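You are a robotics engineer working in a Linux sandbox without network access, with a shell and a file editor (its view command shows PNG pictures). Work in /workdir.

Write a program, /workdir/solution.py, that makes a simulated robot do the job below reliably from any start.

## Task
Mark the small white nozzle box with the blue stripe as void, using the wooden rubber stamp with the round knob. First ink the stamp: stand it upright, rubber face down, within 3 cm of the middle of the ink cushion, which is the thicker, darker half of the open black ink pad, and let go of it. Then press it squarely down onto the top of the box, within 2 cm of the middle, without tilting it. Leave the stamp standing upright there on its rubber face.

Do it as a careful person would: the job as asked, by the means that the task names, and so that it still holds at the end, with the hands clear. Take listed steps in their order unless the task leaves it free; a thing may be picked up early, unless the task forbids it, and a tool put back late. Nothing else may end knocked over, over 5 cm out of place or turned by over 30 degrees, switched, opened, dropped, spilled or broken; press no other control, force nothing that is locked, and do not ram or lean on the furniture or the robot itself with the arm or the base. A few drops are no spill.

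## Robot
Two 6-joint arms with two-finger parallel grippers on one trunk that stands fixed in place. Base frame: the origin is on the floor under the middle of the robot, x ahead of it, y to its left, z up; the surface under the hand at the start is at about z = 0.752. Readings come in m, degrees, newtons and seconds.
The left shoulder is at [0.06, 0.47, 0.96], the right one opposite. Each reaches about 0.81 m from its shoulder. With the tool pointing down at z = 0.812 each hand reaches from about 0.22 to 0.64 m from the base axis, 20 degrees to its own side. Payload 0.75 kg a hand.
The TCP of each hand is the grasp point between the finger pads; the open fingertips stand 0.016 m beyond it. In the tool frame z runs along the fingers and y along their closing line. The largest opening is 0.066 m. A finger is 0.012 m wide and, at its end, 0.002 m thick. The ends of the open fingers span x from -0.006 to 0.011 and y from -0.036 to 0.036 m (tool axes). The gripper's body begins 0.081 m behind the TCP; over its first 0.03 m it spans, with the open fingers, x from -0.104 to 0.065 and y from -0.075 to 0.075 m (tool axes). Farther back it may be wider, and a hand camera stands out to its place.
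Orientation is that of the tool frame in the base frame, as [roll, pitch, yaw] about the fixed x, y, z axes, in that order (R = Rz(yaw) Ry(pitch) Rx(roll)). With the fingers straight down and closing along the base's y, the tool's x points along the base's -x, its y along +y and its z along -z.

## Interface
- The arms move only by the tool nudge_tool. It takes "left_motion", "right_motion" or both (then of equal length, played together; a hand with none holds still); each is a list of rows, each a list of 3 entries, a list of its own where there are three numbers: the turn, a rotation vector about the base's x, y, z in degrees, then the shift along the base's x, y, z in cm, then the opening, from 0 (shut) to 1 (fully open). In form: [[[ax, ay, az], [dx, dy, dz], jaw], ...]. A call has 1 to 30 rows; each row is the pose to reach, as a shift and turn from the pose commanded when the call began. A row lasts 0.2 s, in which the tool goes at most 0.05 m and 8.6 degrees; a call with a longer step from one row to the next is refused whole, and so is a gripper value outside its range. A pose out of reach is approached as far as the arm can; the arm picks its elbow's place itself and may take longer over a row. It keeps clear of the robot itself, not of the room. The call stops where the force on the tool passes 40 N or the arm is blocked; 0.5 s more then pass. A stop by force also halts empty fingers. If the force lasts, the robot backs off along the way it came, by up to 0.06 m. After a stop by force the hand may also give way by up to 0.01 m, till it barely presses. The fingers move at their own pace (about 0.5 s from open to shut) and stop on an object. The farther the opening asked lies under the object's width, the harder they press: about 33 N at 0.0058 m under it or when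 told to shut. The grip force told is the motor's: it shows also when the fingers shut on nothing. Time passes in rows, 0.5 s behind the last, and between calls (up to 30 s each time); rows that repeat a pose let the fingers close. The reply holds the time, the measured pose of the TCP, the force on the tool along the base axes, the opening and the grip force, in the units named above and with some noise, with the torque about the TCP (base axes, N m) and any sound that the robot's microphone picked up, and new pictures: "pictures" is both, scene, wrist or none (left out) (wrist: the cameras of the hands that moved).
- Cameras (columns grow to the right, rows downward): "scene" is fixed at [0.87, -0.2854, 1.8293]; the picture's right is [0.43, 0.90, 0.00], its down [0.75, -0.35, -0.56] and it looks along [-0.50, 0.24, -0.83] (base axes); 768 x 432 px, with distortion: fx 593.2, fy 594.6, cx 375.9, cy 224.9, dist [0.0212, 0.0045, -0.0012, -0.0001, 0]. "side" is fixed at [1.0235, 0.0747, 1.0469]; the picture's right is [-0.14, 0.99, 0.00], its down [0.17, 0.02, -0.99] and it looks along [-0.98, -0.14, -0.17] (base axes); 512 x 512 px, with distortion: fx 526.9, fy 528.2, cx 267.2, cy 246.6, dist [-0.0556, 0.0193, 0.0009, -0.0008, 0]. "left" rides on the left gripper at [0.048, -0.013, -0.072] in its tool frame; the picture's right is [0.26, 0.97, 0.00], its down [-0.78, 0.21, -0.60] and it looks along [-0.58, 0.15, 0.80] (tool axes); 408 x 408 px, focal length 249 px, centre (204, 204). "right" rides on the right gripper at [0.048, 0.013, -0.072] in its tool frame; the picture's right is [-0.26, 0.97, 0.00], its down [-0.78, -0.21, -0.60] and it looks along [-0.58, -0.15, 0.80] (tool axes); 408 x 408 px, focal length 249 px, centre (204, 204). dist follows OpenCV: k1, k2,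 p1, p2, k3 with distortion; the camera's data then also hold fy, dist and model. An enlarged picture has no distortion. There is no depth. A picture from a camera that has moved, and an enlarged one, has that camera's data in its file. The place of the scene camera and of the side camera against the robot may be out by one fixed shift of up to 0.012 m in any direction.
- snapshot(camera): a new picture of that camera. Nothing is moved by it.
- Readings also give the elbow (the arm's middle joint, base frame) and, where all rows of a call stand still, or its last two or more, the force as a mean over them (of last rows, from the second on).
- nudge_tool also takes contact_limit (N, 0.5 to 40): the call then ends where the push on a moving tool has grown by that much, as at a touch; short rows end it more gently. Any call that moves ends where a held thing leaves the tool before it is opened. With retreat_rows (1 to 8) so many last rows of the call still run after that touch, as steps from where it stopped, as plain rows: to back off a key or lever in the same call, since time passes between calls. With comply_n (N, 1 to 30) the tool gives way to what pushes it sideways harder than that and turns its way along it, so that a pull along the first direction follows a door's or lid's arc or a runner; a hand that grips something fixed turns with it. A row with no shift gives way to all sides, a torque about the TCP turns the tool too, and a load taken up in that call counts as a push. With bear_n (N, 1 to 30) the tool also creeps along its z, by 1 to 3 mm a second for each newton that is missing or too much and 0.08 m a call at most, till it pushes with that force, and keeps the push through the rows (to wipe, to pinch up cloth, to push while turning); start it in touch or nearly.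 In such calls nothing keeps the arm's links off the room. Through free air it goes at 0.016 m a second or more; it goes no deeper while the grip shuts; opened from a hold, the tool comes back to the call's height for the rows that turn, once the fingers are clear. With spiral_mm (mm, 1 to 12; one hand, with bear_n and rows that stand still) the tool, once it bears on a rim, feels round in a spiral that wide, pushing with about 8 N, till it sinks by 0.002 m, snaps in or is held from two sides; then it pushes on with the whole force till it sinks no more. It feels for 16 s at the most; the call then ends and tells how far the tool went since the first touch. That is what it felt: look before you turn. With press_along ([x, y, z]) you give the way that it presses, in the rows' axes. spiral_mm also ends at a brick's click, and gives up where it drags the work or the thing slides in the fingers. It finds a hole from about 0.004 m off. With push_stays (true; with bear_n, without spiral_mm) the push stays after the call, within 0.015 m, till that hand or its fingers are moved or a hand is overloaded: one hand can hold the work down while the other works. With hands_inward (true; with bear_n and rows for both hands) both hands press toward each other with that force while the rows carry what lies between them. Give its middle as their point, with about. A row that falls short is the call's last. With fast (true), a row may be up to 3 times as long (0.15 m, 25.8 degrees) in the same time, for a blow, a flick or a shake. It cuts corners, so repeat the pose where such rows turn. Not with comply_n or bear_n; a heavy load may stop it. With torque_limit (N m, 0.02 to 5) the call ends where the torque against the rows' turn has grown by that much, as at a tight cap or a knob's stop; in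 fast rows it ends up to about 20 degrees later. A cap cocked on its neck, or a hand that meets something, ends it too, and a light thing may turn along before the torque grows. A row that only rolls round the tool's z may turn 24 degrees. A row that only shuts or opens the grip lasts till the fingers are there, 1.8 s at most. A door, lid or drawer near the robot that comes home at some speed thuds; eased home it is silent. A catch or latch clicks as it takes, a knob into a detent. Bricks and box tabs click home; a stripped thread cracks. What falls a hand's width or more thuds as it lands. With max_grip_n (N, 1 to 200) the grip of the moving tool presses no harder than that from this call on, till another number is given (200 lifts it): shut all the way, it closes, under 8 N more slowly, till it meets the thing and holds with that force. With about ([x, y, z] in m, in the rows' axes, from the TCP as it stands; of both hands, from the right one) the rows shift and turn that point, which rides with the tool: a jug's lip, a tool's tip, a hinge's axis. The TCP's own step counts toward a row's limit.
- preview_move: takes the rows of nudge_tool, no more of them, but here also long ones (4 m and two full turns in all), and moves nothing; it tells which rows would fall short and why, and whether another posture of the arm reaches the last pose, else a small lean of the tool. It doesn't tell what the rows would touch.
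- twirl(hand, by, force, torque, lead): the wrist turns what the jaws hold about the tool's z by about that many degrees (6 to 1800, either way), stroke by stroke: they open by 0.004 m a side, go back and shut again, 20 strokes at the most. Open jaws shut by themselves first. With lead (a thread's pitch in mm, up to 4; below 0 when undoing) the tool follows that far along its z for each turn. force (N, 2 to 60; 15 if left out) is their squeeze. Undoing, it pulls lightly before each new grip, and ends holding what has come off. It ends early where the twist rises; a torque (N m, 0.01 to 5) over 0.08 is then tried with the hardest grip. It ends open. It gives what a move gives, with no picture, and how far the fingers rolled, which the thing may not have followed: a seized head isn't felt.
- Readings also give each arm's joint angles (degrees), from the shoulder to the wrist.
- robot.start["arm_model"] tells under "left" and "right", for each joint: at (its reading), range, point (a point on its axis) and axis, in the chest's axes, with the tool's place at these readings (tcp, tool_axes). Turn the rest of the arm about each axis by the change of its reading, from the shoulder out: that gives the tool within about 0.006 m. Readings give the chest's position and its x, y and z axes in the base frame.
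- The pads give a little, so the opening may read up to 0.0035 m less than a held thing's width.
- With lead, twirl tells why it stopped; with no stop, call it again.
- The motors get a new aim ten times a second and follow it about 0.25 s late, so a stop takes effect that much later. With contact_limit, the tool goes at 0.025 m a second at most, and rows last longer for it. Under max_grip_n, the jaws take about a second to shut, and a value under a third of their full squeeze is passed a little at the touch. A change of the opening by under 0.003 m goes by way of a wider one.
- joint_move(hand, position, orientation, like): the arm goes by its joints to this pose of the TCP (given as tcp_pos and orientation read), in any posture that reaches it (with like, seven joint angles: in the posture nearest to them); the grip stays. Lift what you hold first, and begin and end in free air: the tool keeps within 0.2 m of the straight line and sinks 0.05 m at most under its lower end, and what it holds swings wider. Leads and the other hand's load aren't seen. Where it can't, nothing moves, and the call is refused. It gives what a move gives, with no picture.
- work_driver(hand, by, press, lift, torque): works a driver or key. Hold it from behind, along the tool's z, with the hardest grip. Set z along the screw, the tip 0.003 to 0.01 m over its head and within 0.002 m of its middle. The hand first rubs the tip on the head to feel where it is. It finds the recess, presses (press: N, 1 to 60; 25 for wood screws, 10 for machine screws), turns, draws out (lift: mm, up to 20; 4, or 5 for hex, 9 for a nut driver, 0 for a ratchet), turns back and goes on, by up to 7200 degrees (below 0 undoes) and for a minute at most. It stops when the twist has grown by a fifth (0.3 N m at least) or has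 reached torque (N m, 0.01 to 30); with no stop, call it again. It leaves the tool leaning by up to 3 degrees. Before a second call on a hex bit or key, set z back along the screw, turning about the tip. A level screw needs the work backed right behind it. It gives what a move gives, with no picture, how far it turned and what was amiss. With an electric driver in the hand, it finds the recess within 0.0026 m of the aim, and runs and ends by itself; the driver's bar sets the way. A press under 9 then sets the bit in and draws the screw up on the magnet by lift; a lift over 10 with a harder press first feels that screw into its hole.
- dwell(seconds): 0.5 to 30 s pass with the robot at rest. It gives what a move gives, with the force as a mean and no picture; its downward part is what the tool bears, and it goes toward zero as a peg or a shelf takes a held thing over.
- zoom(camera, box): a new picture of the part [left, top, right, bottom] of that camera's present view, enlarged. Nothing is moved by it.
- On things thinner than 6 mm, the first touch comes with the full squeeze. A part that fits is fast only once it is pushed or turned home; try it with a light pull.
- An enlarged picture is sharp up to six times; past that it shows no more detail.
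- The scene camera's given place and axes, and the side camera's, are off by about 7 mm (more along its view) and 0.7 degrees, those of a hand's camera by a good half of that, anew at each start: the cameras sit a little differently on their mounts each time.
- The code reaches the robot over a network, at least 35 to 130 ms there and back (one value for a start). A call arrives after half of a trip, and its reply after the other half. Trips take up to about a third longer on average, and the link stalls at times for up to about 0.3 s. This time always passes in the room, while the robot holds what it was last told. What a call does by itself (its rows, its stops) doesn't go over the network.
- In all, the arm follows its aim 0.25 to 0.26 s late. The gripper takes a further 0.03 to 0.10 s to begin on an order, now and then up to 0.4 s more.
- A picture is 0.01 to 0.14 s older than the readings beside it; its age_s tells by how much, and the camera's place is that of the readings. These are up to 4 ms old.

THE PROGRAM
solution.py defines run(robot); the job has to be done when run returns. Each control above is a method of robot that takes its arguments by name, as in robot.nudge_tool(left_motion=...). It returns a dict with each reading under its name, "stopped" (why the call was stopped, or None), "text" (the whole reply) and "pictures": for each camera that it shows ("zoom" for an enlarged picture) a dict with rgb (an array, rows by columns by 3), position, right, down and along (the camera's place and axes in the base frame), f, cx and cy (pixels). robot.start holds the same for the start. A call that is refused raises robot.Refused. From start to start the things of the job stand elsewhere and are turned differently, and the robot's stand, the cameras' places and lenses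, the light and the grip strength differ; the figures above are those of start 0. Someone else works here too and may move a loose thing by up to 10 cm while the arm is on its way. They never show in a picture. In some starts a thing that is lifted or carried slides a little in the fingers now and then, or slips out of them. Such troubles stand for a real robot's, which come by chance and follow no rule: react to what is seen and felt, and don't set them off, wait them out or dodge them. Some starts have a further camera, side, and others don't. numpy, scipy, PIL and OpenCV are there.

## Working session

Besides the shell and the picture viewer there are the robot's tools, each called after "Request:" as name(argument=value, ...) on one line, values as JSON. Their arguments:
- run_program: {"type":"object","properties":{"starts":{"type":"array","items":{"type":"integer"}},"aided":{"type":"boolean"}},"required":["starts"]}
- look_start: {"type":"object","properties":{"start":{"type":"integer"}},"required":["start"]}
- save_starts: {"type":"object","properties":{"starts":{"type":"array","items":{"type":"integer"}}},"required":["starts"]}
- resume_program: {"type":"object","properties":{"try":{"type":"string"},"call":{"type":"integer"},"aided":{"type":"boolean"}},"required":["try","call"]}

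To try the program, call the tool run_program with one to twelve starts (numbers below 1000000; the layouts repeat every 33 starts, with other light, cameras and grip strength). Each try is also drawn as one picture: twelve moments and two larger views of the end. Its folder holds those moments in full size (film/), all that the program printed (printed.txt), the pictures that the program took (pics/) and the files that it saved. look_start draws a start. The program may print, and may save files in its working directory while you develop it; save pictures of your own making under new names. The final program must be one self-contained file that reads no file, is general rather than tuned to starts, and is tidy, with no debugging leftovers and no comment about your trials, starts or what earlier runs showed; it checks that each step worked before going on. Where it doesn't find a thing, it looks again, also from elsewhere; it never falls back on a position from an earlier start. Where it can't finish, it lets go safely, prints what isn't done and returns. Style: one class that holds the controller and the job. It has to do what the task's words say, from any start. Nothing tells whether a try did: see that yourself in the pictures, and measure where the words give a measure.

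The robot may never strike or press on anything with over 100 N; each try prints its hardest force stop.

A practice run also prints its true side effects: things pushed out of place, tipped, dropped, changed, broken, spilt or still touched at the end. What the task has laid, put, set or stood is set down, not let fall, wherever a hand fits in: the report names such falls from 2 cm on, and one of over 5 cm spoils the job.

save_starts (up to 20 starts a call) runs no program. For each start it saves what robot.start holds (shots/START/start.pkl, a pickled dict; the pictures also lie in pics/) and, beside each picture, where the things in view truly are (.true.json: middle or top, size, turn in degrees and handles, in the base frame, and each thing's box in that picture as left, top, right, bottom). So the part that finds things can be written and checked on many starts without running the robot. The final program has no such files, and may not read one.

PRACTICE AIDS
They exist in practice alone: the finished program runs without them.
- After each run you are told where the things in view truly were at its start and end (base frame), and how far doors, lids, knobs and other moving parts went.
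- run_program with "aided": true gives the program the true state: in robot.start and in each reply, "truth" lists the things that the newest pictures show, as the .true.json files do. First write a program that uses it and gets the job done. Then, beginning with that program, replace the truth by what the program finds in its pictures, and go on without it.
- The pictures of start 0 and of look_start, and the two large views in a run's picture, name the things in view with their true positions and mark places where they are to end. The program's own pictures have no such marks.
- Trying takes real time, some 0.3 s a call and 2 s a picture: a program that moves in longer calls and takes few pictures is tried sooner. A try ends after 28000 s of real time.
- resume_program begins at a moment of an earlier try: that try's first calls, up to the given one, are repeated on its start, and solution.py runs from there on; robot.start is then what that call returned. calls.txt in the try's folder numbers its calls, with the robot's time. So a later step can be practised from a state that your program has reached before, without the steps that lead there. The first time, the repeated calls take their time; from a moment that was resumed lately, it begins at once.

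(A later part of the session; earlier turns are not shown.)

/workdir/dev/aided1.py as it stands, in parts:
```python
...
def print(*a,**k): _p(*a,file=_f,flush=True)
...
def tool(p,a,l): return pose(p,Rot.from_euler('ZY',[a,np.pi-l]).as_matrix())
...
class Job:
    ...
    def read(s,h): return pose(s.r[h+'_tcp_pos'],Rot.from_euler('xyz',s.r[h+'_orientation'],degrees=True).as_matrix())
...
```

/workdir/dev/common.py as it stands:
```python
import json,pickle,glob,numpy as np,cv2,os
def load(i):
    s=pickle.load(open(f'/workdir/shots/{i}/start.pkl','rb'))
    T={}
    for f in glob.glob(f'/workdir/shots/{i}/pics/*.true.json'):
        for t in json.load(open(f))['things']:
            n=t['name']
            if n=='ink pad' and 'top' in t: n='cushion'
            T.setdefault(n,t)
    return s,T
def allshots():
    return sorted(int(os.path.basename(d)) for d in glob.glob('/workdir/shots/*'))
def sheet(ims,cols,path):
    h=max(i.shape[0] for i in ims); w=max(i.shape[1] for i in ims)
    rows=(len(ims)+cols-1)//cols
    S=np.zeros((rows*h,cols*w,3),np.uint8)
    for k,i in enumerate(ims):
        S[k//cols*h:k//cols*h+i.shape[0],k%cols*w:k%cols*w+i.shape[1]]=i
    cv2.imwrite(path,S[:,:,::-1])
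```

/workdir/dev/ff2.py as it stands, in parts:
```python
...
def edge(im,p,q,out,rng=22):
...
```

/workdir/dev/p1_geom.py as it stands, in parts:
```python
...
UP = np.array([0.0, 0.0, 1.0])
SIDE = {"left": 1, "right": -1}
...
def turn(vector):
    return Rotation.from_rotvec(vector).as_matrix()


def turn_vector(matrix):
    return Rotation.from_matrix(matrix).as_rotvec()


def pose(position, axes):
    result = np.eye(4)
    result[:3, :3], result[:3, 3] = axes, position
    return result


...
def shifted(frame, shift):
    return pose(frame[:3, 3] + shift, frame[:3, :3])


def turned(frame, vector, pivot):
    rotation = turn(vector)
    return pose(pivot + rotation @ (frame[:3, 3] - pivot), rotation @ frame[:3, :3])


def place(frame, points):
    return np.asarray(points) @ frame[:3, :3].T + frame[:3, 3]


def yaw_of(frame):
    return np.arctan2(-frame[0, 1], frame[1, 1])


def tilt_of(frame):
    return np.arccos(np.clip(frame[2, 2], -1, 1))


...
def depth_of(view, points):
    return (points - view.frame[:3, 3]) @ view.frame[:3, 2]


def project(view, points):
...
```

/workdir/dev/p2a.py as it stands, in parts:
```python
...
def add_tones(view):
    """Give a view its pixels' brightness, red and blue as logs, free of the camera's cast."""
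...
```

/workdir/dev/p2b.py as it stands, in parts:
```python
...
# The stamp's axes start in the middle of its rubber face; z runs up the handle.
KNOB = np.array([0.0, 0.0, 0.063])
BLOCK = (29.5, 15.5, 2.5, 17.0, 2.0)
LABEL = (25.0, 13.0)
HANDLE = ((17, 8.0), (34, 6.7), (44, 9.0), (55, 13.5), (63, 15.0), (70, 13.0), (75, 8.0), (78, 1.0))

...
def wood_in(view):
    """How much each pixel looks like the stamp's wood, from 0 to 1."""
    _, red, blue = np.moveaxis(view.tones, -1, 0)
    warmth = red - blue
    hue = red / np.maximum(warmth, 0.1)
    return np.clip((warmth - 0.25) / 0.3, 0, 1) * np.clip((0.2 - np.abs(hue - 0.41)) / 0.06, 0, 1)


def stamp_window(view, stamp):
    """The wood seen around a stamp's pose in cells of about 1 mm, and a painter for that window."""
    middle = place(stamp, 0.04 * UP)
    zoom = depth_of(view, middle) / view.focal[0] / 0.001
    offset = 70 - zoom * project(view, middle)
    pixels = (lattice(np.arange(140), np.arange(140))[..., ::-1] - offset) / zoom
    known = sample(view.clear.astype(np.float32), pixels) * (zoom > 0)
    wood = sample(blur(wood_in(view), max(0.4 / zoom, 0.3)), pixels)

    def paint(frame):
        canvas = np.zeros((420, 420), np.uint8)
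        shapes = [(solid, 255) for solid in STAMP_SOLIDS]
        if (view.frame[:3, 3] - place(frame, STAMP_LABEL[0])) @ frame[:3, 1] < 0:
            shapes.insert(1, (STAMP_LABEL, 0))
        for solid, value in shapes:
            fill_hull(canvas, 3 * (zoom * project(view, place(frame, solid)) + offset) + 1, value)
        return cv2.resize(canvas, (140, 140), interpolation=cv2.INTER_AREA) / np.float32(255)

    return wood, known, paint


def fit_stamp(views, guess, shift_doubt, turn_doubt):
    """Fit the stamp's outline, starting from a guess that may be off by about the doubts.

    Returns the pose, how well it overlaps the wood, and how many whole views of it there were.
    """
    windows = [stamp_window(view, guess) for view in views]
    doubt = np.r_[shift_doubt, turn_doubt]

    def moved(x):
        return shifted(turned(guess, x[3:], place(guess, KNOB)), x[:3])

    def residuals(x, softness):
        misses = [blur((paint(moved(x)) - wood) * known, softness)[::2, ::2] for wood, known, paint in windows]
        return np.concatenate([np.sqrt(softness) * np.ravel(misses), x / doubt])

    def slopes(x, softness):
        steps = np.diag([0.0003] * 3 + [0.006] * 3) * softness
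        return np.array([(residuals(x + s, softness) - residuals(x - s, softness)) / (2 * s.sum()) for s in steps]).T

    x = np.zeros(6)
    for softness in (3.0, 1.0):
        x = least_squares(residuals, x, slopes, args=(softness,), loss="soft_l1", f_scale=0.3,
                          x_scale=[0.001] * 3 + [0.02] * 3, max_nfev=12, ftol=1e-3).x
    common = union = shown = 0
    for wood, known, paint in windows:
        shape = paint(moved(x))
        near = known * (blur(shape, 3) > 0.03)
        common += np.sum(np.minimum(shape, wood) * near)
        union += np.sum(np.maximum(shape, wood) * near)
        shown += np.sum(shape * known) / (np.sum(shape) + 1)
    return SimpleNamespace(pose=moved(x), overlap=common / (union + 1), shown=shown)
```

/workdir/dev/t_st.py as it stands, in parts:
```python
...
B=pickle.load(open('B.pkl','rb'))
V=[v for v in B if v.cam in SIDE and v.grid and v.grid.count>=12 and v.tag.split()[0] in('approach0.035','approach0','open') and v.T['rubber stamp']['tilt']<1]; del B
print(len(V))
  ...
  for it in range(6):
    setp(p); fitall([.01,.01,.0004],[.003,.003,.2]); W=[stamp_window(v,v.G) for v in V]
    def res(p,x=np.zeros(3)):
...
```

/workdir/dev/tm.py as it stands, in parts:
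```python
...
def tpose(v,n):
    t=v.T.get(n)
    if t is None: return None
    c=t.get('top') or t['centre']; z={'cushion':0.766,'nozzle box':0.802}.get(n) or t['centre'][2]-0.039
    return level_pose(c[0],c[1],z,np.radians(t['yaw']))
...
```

View /workdir/dev/s1.png

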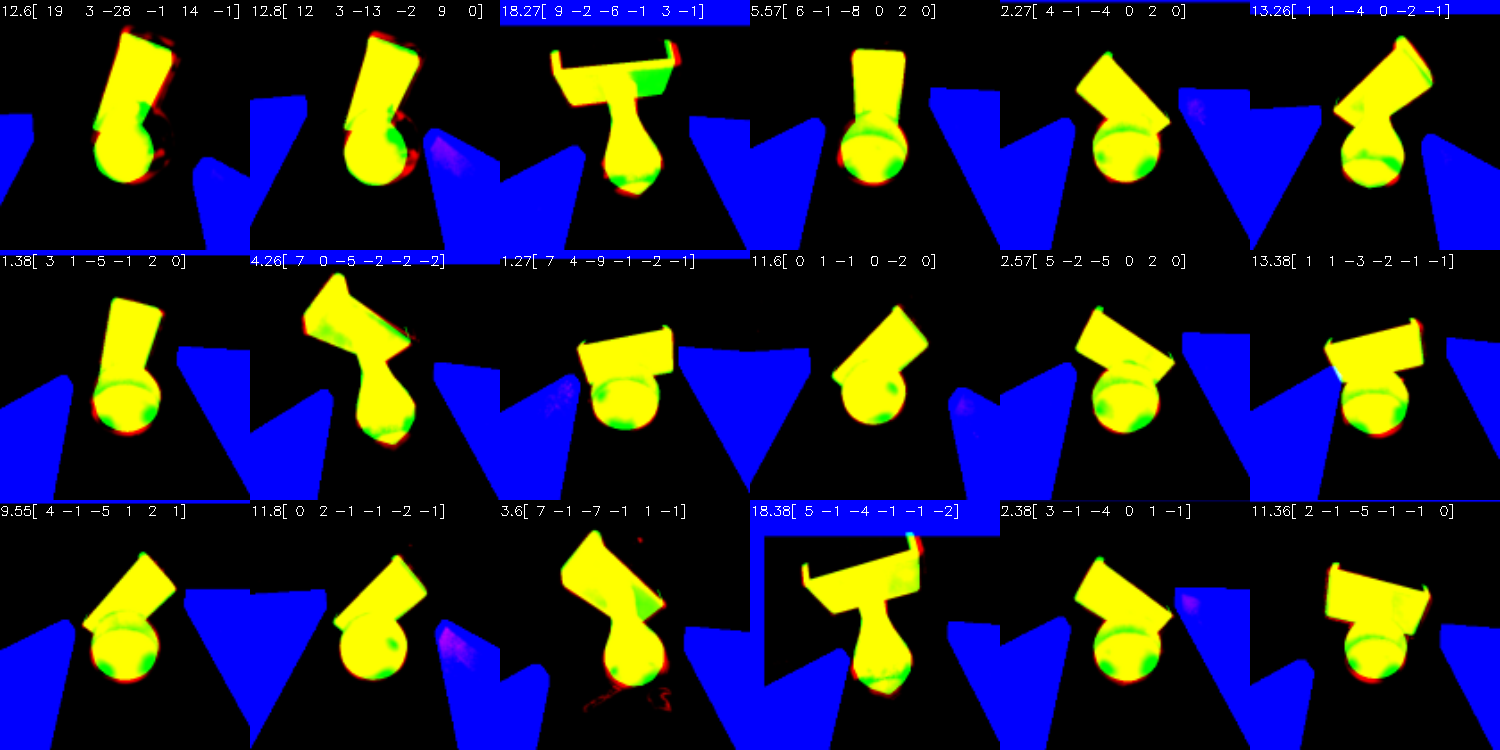

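```bash
cd /workdir/dev; python3 - <<'EOF'
s=open('p2b.py').read()
a=s.index('    _, red, blue = np.moveaxis(view.tones'); b=s.index('def stamp_window')
s=s[:a]+'''    light, red, blue = np.moveaxis(view.tones, -1, 0)
    warmth = red - blue
    woody = (warmth > 0.32) & (np.abs(red / np.maximum(warmth, 0.1) - 0.41) < 0.17)
    woody = cv2.morphologyEx(woody.astype(np.float32), cv2.MORPH_OPEN, np.ones((2, 2), np.uint8))
    # Unlike the ratio, the difference of red and blue falls to a half just at a blurred edge.
    excess = np.exp(light - (red + blue) / 3) * (np.exp(red) - np.exp(blue))
    nearby = cv2.dilate(excess * woody, np.ones((5, 5), np.uint8))
    edges = np.clip(2 * excess / (nearby + 1e-3) - 0.5, 0, 1) * (nearby > 0)
    return np.maximum(edges, cv2.erode(woody * np.clip(4 * warmth - 1.2, 0, 1), np.ones((3, 3), np.uint8)))


'''+s[b:]
s=s.replace("np.ones((2, 2), np.uint8))\n    # Unlike","np.ones((3, 3), np.uint8))\n    # Unlike")
s=s.replace('''        return np.concatenate([np.sqrt(softness) * np.ravel(misses), x / doubt])
''','''        misses = np.ravel(misses)
        return np.concatenate([2 * np.sqrt(softness) * misses / (1 + 10 * misses ** 2) ** 0.25, x / doubt])
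''').replace(''' loss="soft_l1", f_scale=0.3,
                          x_scale''',''' x_scale''')
open('p2b.py','w').write(s)
EOF
sed -i 's/fitall(\[.01,.01,.0004\],\[.003,.003,.2\])/fitall([.01,.01,.0001],[.001,.001,.2])/' t_st.py; time python3 t_st.py
```

```text
61
mean [ 0.1  0.1 -0.2 -0.2 -1.6  0.  91.9] std [2.  1.1 2.3 0.8 1.8 0.9 2.4] max [ 7.8  4.3  9.2  2.4  8.9  3.8 13.4]
0.20102027205170178
mean [ 1.2 -0.  -0.2 -0.  -0.  -0.  90.8] std [1.6 1.3 2.2 0.  0.  0.9 2.7] max [ 6.   3.9  8.7  0.   0.   4.  13.2]
[29.9, 14.9, 3.3, 17.2, 2.0, 25.3, 13.4, 34.0, 43.8, 78.1, 8.1, 7.0, 9.5, 14.4, 15.4, 13.3, 8.5]
mean [ 1.2 -0.1 -0.2 -0.  -0.  -0.1 92.9] std [1.4 1.2 2.2 0.  0.  0.5 2.8] max [ 5.7  3.9  8.7  0.   0.   1.5 13. ]
[30.1, 14.8, 3.6, 17.3, 2.0, 25.4, 13.4, 34.0, 43.8, 78.1, 8.1, 7.0, 9.7, 14.7, 15.5, 13.2, 8.3]
mean [ 1.2 -0.1 -0.2 -0.  -0.  -0.1 93.1] std [1.4 1.2 2.2 0.  0.  0.5 2.9] max [ 5.7  3.9  8.6  0.   0.   1.8 13. ]
[30.1, 14.7, 3.7, 17.4, 2.1, 25.4, 13.4, 34.0, 43.8, 78.1, 8.1, 7.0, 9.7, 14.8, 15.5, 13.2, 8.3]
mean [ 1.3 -0.1 -0.2 -0.  -0.  -0.  93.1] std [1.4 1.1 2.2 0.  0.  0.4 2.9] max [ 5.6  3.9  8.6  0.   0.   1.2 13.1]
[30.1, 14.7, 3.8, 17.4, 2.1, 25.4, 13.4, 34.0, 43.7, 78.1, 8.1, 7.0, 9.7, 14.8, 15.5, 13.2, 8.3]
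mean [ 1.3 -0.1 -0.2 -0.  -0.  -0.  93.2] std [1.4 1.1 2.2 0.  0.  0.4 2.9] max [ 5.7  3.9  8.6  0.   0.   1.6 13. ]
[30.2, 14.7, 3.8, 17.4, 2.0, 25.4, 13.4, 34.0, 43.8, 78.1, 8.1, 7.0, 9.7, 14.8, 15.5, 13.2, 8.2]
mean [ 1.2 -0.1 -0.2 -0.  -0.  -0.1 93.2] std [1.4 1.1 2.2 0.  0.  0.5 2.9] max [ 5.7  3.9  8.5  0.   0.   2.1 13. ]
[30.2, 14.7, 3.8, 17.3, 2.0, 25.4, 13.4, 34.0, 43.8, 78.1, 8.1, 7.0, 9.7, 14.8, 15.5, 13.2, 8.2]
mean [ 1.3 -0.1 -0.3 -0.1  0.1 -0.1 93.6] std [1.7 1.2 2.2 0.4 1.5 0.5 2.2] max [ 7.8  4.1 11.   1.   9.5  1.2 11.1]
real	1m34.951s
user	2m49.101s
sys	0m0.535s
```

View /workdir/dev/s1.png

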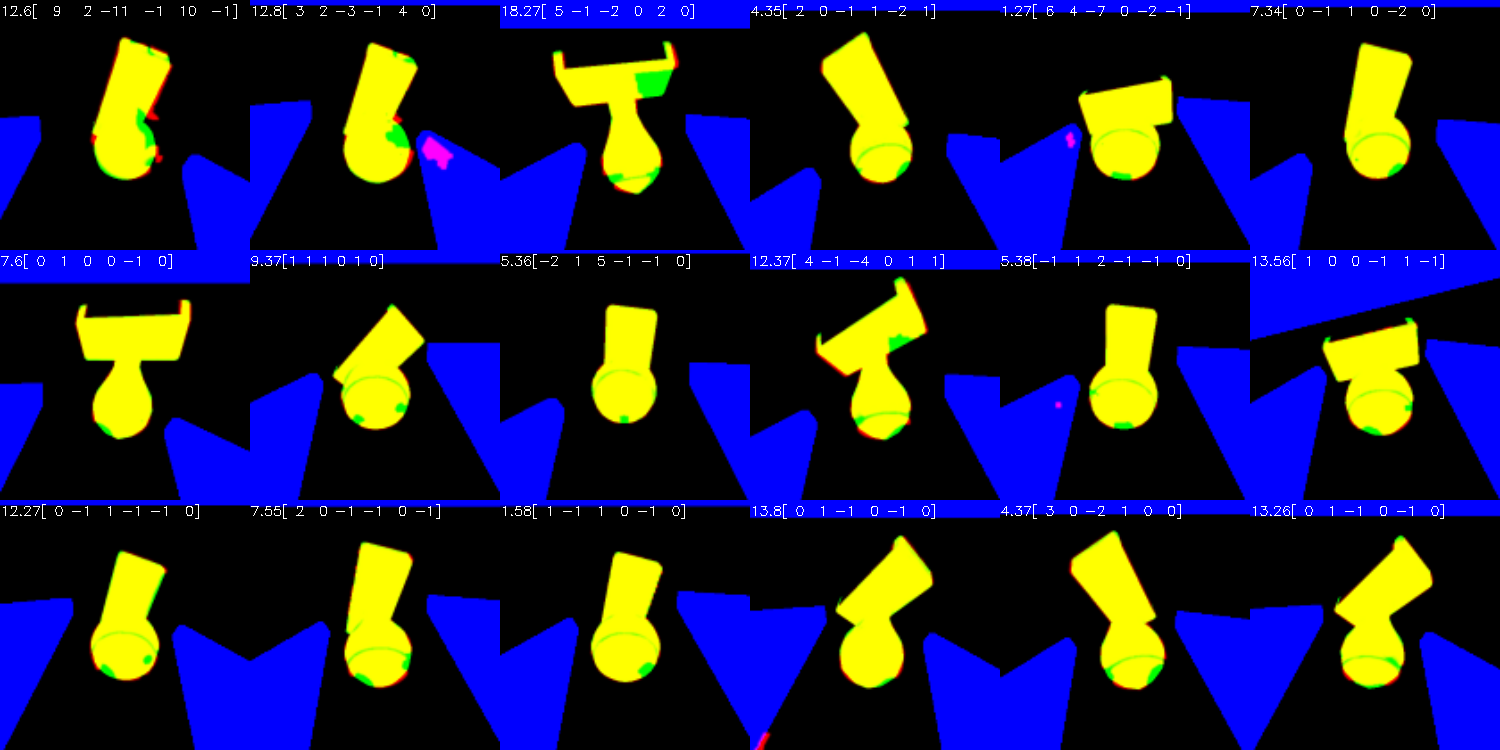

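```bash
cd /workdir/dev; python3 - <<'EOF'
s=open('p2b.py').read()
s=s.replace("BLOCK = (29.5, 15.5, 2.5, 17.0, 2.0)","BLOCK = (30.1, 14.8, 3.7, 17.3, 2.0)").replace("LABEL = (25.0, 13.0)","LABEL = (25.4, 13.4)")
s=s.replace("((17, 8.0), (34, 6.7), (44, 9.0), (55, 13.5), (63, 15.0), (70, 13.0), (75, 8.0), (78, 1.0))","((17, 8.1), (34, 7.0), (44, 9.7), (55, 14.8), (62, 15.5), (69, 13.2), (74, 8.2), (78, 1.0))").replace("0.063])","0.061])")
open('p2b.py','w').write(s)
EOF
cat > t_st2.py <<'EOF'
from common import *
from p2b import *
from tm import tpose
B=pickle.load(open('B.pkl','rb'))
v=[v for v in B if v.name=='12.6'][0]; print(v.rgb[40:200:12,200:260:10].reshape(14,-1).tolist()[1:12:2]); ims=[cv2.resize(v.rgb[20:240,120:340],(250,250))]
V=[v for v in B if v.cam in SIDE and v.tag.split()[0] in('shut','lift','hover','low','pressed')]; del B
last=None; row=''
for v in V:
    add_tones(v); t=v.T['rubber stamp']; F=tpose(v,'rubber stamp')
    G=shifted(F,place(v.tool,[.003,0,-.003])-place(F,KNOB))
    if not v.tag.startswith('shut'): G=v.tool@held
    f=fit_stamp([v],G,[.005]*3,[.1]*3); held=np.linalg.inv(v.tool)@f.pose
    if v.tag=='shut': print(row); row=v.name+' '
    row+=f"| {(place(held,KNOB)*1000).round().astype(int).tolist()} {np.degrees(tilt_of(f.pose)):.0f}/{t['tilt']}{'' if v.grid else '?'} {f.overlap*100:.0f} ".replace(', ',',')
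    if v.tag.startswith('low') and len(ims)<18:
        wood,known,paint=stamp_window(v,f.pose); im=cv2.resize((np.dstack([wood,paint(f.pose),1-known])*255).astype(np.uint8),(250,250)); cv2.putText(im,v.name,(0,15),0,0.45,(255,255,255),1); ims.append(im)
print(row); sheet(ims,6,'s1.png')
EOF
python3 t_st2.py
```

```text
[[113, 110, 109, 96, 88, 82, 230, 202, 167, 85, 82, 78, 81, 78, 76, 115, 111, 107], [70, 68, 65, 205, 160, 107, 224, 176, 118, 213, 161, 104, 226, 178, 117, 233, 184, 125], [143, 107, 70, 166, 121, 78, 170, 127, 85, 189, 143, 96, 203, 154, 103, 255, 223, 176], [173, 134, 96, 230, 181, 119, 252, 202, 128, 254, 236, 159, 255, 225, 157, 105, 105, 105], [188, 143, 90, 226, 174, 115, 250, 195, 131, 255, 220, 162, 255, 250, 192, 253, 230, 153], [131, 98, 65, 184, 137, 89, 229, 181, 118, 254, 203, 145, 255, 255, 236, 252, 217, 175]]

1.9 | [3,3,-9] 5/0 97 | [4,3,-10] 6/2 96 | [7,4,-12] 2/8 96 | [7,4,-13] 2/8 96 | [8,4,-13] 1/6 95 
1.39 | [0,-1,-5] 3/1 97 | [-1,-1,-5] 6/2 97 | [1,-3,-6] 5/1 95 | [2,-3,-7] 5/2 95 | [3,-3,-8] 4/0 95 
18.9 | [-2,-1,3] 2/0? 95 | [-1,-1,3] 6/7 96 | [0,-2,3] 7/9? 95 | [0,-1,2] 10/9 95 | [-1,-2,4] 4/4 84 
18.39 | [3,-2,3] 1/0 94 | [3,-1,1] 1/1 95 | [3,-1,1] 1/1 95 | [3,-1,0] 1/1 95 | [2,-1,0] 1/0 95 
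11.9 | [-2,-3,-3] 3/1 96 | [-2,-2,-1] 5/3 96 | [-1,-1,-1] 4/3 96 | [-1,0,-2] 3/2 96 | [-1,-1,-3] 3/2 95 
11.39 | [1,-3,-11] 4/0 94 | [2,-4,-12] 4/0 94 | [1,-4,-11] 5/1 94 | [1,-3,-11] 4/1 94 | [1,-3,-11] 5/0 94 
12.9 | [3,1,-2] 2/4 89 | [1,2,0] 2/3 92 | [3,3,0] 6/3 94 | [4,4,-1] 5/3 94 | [4,4,-2] 4/1 94 
12.40 | [-4,-3,-3] 3/0? 83 | [-3,-3,-3] 2/0 84 | [-1,-2,-5] 4/3 90 | [-1,-2,-5] 6/2 89 | [-3,-3,-2] 3/0 85 
13.9 | [0,-1,-5] 1/1? 96 | [0,-1,-5] 2/1 97 | [1,0,-5] 2/1 97 | [2,0,-6] 3/1 97 | [2,0,-6] 3/1 96 
13.39 | [0,0,-9] 3/0? 95 | [0,0,-9] 0/0 95 | [0,3,-8] 2/2 94 | [0,3,-8] 3/1 93 | [0,3,-9] 4/1 93 
2.9 | [3,-2,-11] 3/1 94 | [2,-2,-11] 4/1 94 | [2,-3,-12] 5/1 95 | [3,-3,-13] 6/1? 95 | [4,-3,-14] 6/1 94 
2.39 | [-1,-2,-10] 2/0 94 | [-1,-3,-9] 2/0 94 | [0,-3,-9] 4/0 93 | [1,-3,-9] 4/0 94 | [2,-3,-11] 5/0 93 
3.9 | [-3,-3,0] 4/0? 91 | [0,-3,0] 7/3 96 | [-2,1,1] 8/7 96 | [-2,1,1] 8/7 96 | [-3,0,1] 6/3? 94 
3.39 | [-1,0,-4] 1/0 96 | [-1,-1,-3] 1/0 95 | [0,-2,-4] 2/1 94 | [0,-2,-3] 3/1 93 | [0,-3,-3] 2/0 93 
4.9 | [-2,-1,4] 7/1 89 | [-3,-1,5] 8/1 89 | [0,0,-1] 1/1 96 | [1,0,-1] 1/0 97 | [1,1,-1] 2/0 95 
4.38 | [1,-2,-2] 4/2 95 | [1,-3,-1] 5/2 94 | [2,2,-2] 4/1 94 | [3,3,-3] 6/1 94 | [3,3,-3] 5/0 94 
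5.9 | [1,0,-6] 3/0 96 | [0,0,-5] 4/1? 96 | [-1,-1,-5] 4/1? 97 | [-3,-1,-4] 5/1? 96 | [-3,-1,-4] 6/0? 96 
5.39 | [3,1,-10] 3/0 95 | [3,2,-10] 4/0 95 | [2,-2,-10] 2/1 94 | [3,-3,-11] 2/0 94 | [4,-3,-12] 3/0 94 
6.9 | [4,-2,-8] 2/0 96 | [4,-2,-8] 4/1 96 | [3,0,-8] 2/1? 97 | [3,0,-8] 2/1? 98 | [3,0,-8] 1/0? 96 
6.39 | [1,-2,-7] 1/1 95 | [1,-3,-6] 2/1 95 | [0,-1,-7] 1/1 95 | [1,-1,-7] 2/1 95 | [1,-1,-8] 2/1 95 
7.9 | [0,2,0] 2/0? 89 | [3,1,-1] 8/7 94 | [2,1,-1] 5/4 96 | [2,1,0] 5/4? 96 | [2,1,-1] 3/2? 95 
7.37 | [1,-3,-9] 3/0 95 | [1,-3,-10] 4/0 94 | [0,1,-9] 3/1 94 | [-1,2,-8] 3/0 95 | [-2,3,-7] 4/0 95 
9.9 | [2,-2,-3] 2/1 95 | [2,-2,-3] 2/1 95 | [0,0,-2] 1/2 96 | [0,1,-2] 1/3 96 | [0,1,-2] 1/2 95 
9.38 | [0,-2,-4] 2/0 96 | [-1,-2,-3] 3/0 96 | [-2,-3,-2] 4/0 96 | [-2,-3,-2] 4/1 96 | [-2,-3,-2] 4/0 95 
```

View /workdir/dev/s1.png

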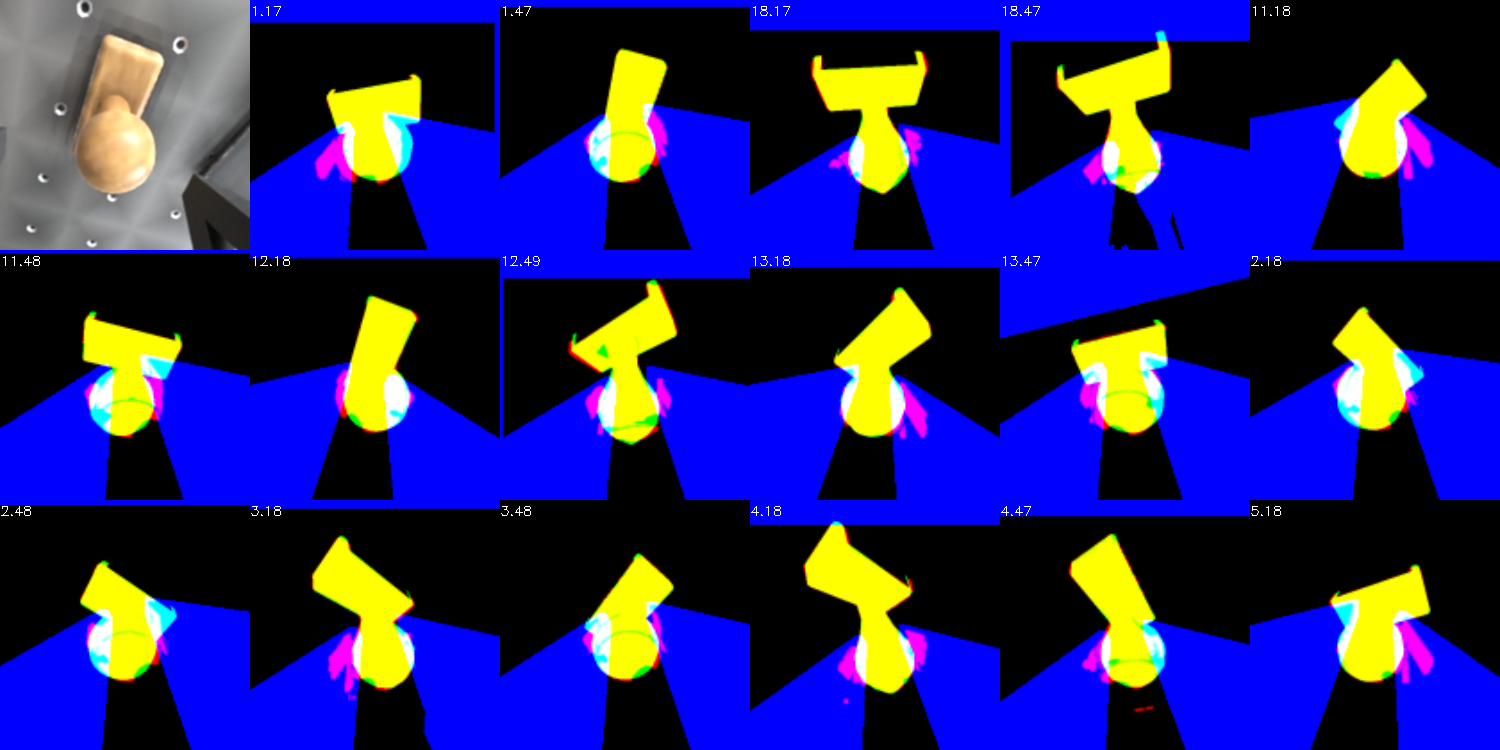

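```bash
cd /workdir/dev; python3 - <<'EOF'
s=open('p2b.py').read()
s=s.replace("2 * np.sqrt(softness) * misses","GAIN * np.sqrt(softness) * misses").replace("KNOB = np","GAIN = 2\nKNOB = np")
s=s.replace("return shifted(turned(guess, x[3:], place(guess, KNOB)), x[:3])","return shifted(turned(guess, axes @ x[3:], place(guess, KNOB)), axes @ x[:3])").replace("shift_doubt, turn_doubt):","shift_doubt, turn_doubt, axes=np.eye(3)):")
s=s.replace('''    woody = (warmth > 0.32) & (np.abs(red / np.maximum(warmth, 0.1) - 0.41) < 0.17)
''','''    hue = red / np.maximum(warmth, 0.1)
    woody = (warmth > 0.32) & (hue < 0.58) & ((hue > 0.24) | (view.rgb[..., 0] > 240))
''')
open('p2b.py','w').write(s)
EOF
cat > t_st3.py <<'EOF'
from common import *
import p2b,copy
from p2b import *
from tm import tpose
from multiprocessing import Pool
B=pickle.load(open('B.pkl','rb'))
V=[v for v in B if v.cam in SIDE and v.tag.split()[0] in('shut','lift','hover','low','pressed') and v.grid and v.T['rubber stamp']['tilt']<=1]; del B
for v in V: add_tones(v)
def job(a):
    gain,sy,flank=a; p2b.GAIN=gain; o=[]
    for v in V:
        v=copy.copy(v); F=tpose(v,'rubber stamp'); k=place(np.linalg.inv(v.tool),place(F,KNOB)); k[1]=0
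        G=shifted(F,place(v.tool,k)-place(F,KNOB))
        if flank:
            v.clear=v.clear.copy(); c=project(v,place(G,KNOB)); cv2.circle(v.clear,tuple(c.astype(int).tolist()),int(flank*v.focal[0]/depth_of(v,place(G,KNOB))),1,-1)
        f=fit_stamp([v],G,[.005,sy,.005],[.1]*3,v.tool[:3,:3]); Rh=turn(UP*yaw_of(v.tool))
        o.append(np.r_[(place(np.linalg.inv(v.tool),place(f.pose,KNOB))-k)*1000,np.degrees(turn_vector(f.pose[:3,:3]@F[:3,:3].T)@Rh),f.overlap*100])
    o=np.array(o); return f"{a} mean {o.mean(0).round(1)} std {o.std(0).round(1)} max {np.abs(o-o.mean(0)).max(0).round(1)}"
if __name__=='__main__':
    cv2.setNumThreads(1); print(len(V))
    with Pool(2) as P: print('\n'.join(P.map(job,[(2,.005,0),(0.7,.0003,0),(0.3,.0005,0),(2,.005,.019),(0.7,.0003,.019),(0.7,.005,.016),(0.7,.0005,.016),(0.3,.0005,.016)])))
EOF
OMP_NUM_THREADS=1 python3 t_st3.py
```

```text
72
(2, 0.005, 0) mean [-0.6 -1.1  1.1  0.5 -0.8  0.2 94.5] std [1.7 1.8 2.  2.1 2.4 1.1 2.2] max [ 7.5  4.8  6.8  4.7  9.5  4.  10.7]
(0.7, 0.0003, 0) mean [-0.3 -0.   0.6 -0.7 -1.1 -0.1 93.7] std [0.9 0.  1.4 0.7 1.5 0.5 2.4] max [ 5.4  0.   4.2  2.3 10.5  2.2 11.8]
(0.3, 0.0005, 0) mean [-0.4 -0.   0.3 -0.6 -0.7  0.  93.2] std [0.5 0.  0.7 0.6 0.7 0.2 3.5] max [ 2.4  0.   1.5  1.9  3.9  0.6 21.5]
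(2, 0.005, 0.019) mean [ 2.1 -0.2 -1.4 -0.5 -3.5  0.1 89.9] std [2.3 0.7 2.9 0.9 2.8 1.  2.4] max [ 9.2  2.3  8.7  2.6 10.7  3.   8.9]
(0.7, 0.0003, 0.019) mean [ 0.9 -0.  -0.6 -0.7 -2.3 -0.1 89.3] std [1.3 0.  1.9 0.7 1.4 0.5 2.4] max [7.6 0.1 6.6 1.9 8.2 2.2 9.6]
(0.7, 0.005, 0.016) mean [-0.4 -0.5  0.6 -0.2 -1.  -0.  92.9] std [0.9 0.5 1.5 0.7 1.4 0.5 2.6] max [ 5.9  1.5  4.5  2.  10.   1.6 10.8]
(0.7, 0.0005, 0.016) mean [-0.2 -0.1  0.6 -0.7 -1.2 -0.1 92.7] std [1.  0.  1.5 0.7 1.4 0.6 2.7] max [ 6.7  0.1  5.8  2.2  9.3  2.3 11.7]
(0.3, 0.0005, 0.016) mean [-0.3 -0.   0.3 -0.6 -0.8  0.  92.1] std [0.6 0.  0.8 0.6 0.7 0.3 3.5] max [ 3.2  0.1  2.3  1.9  4.   0.8 20.2]
```

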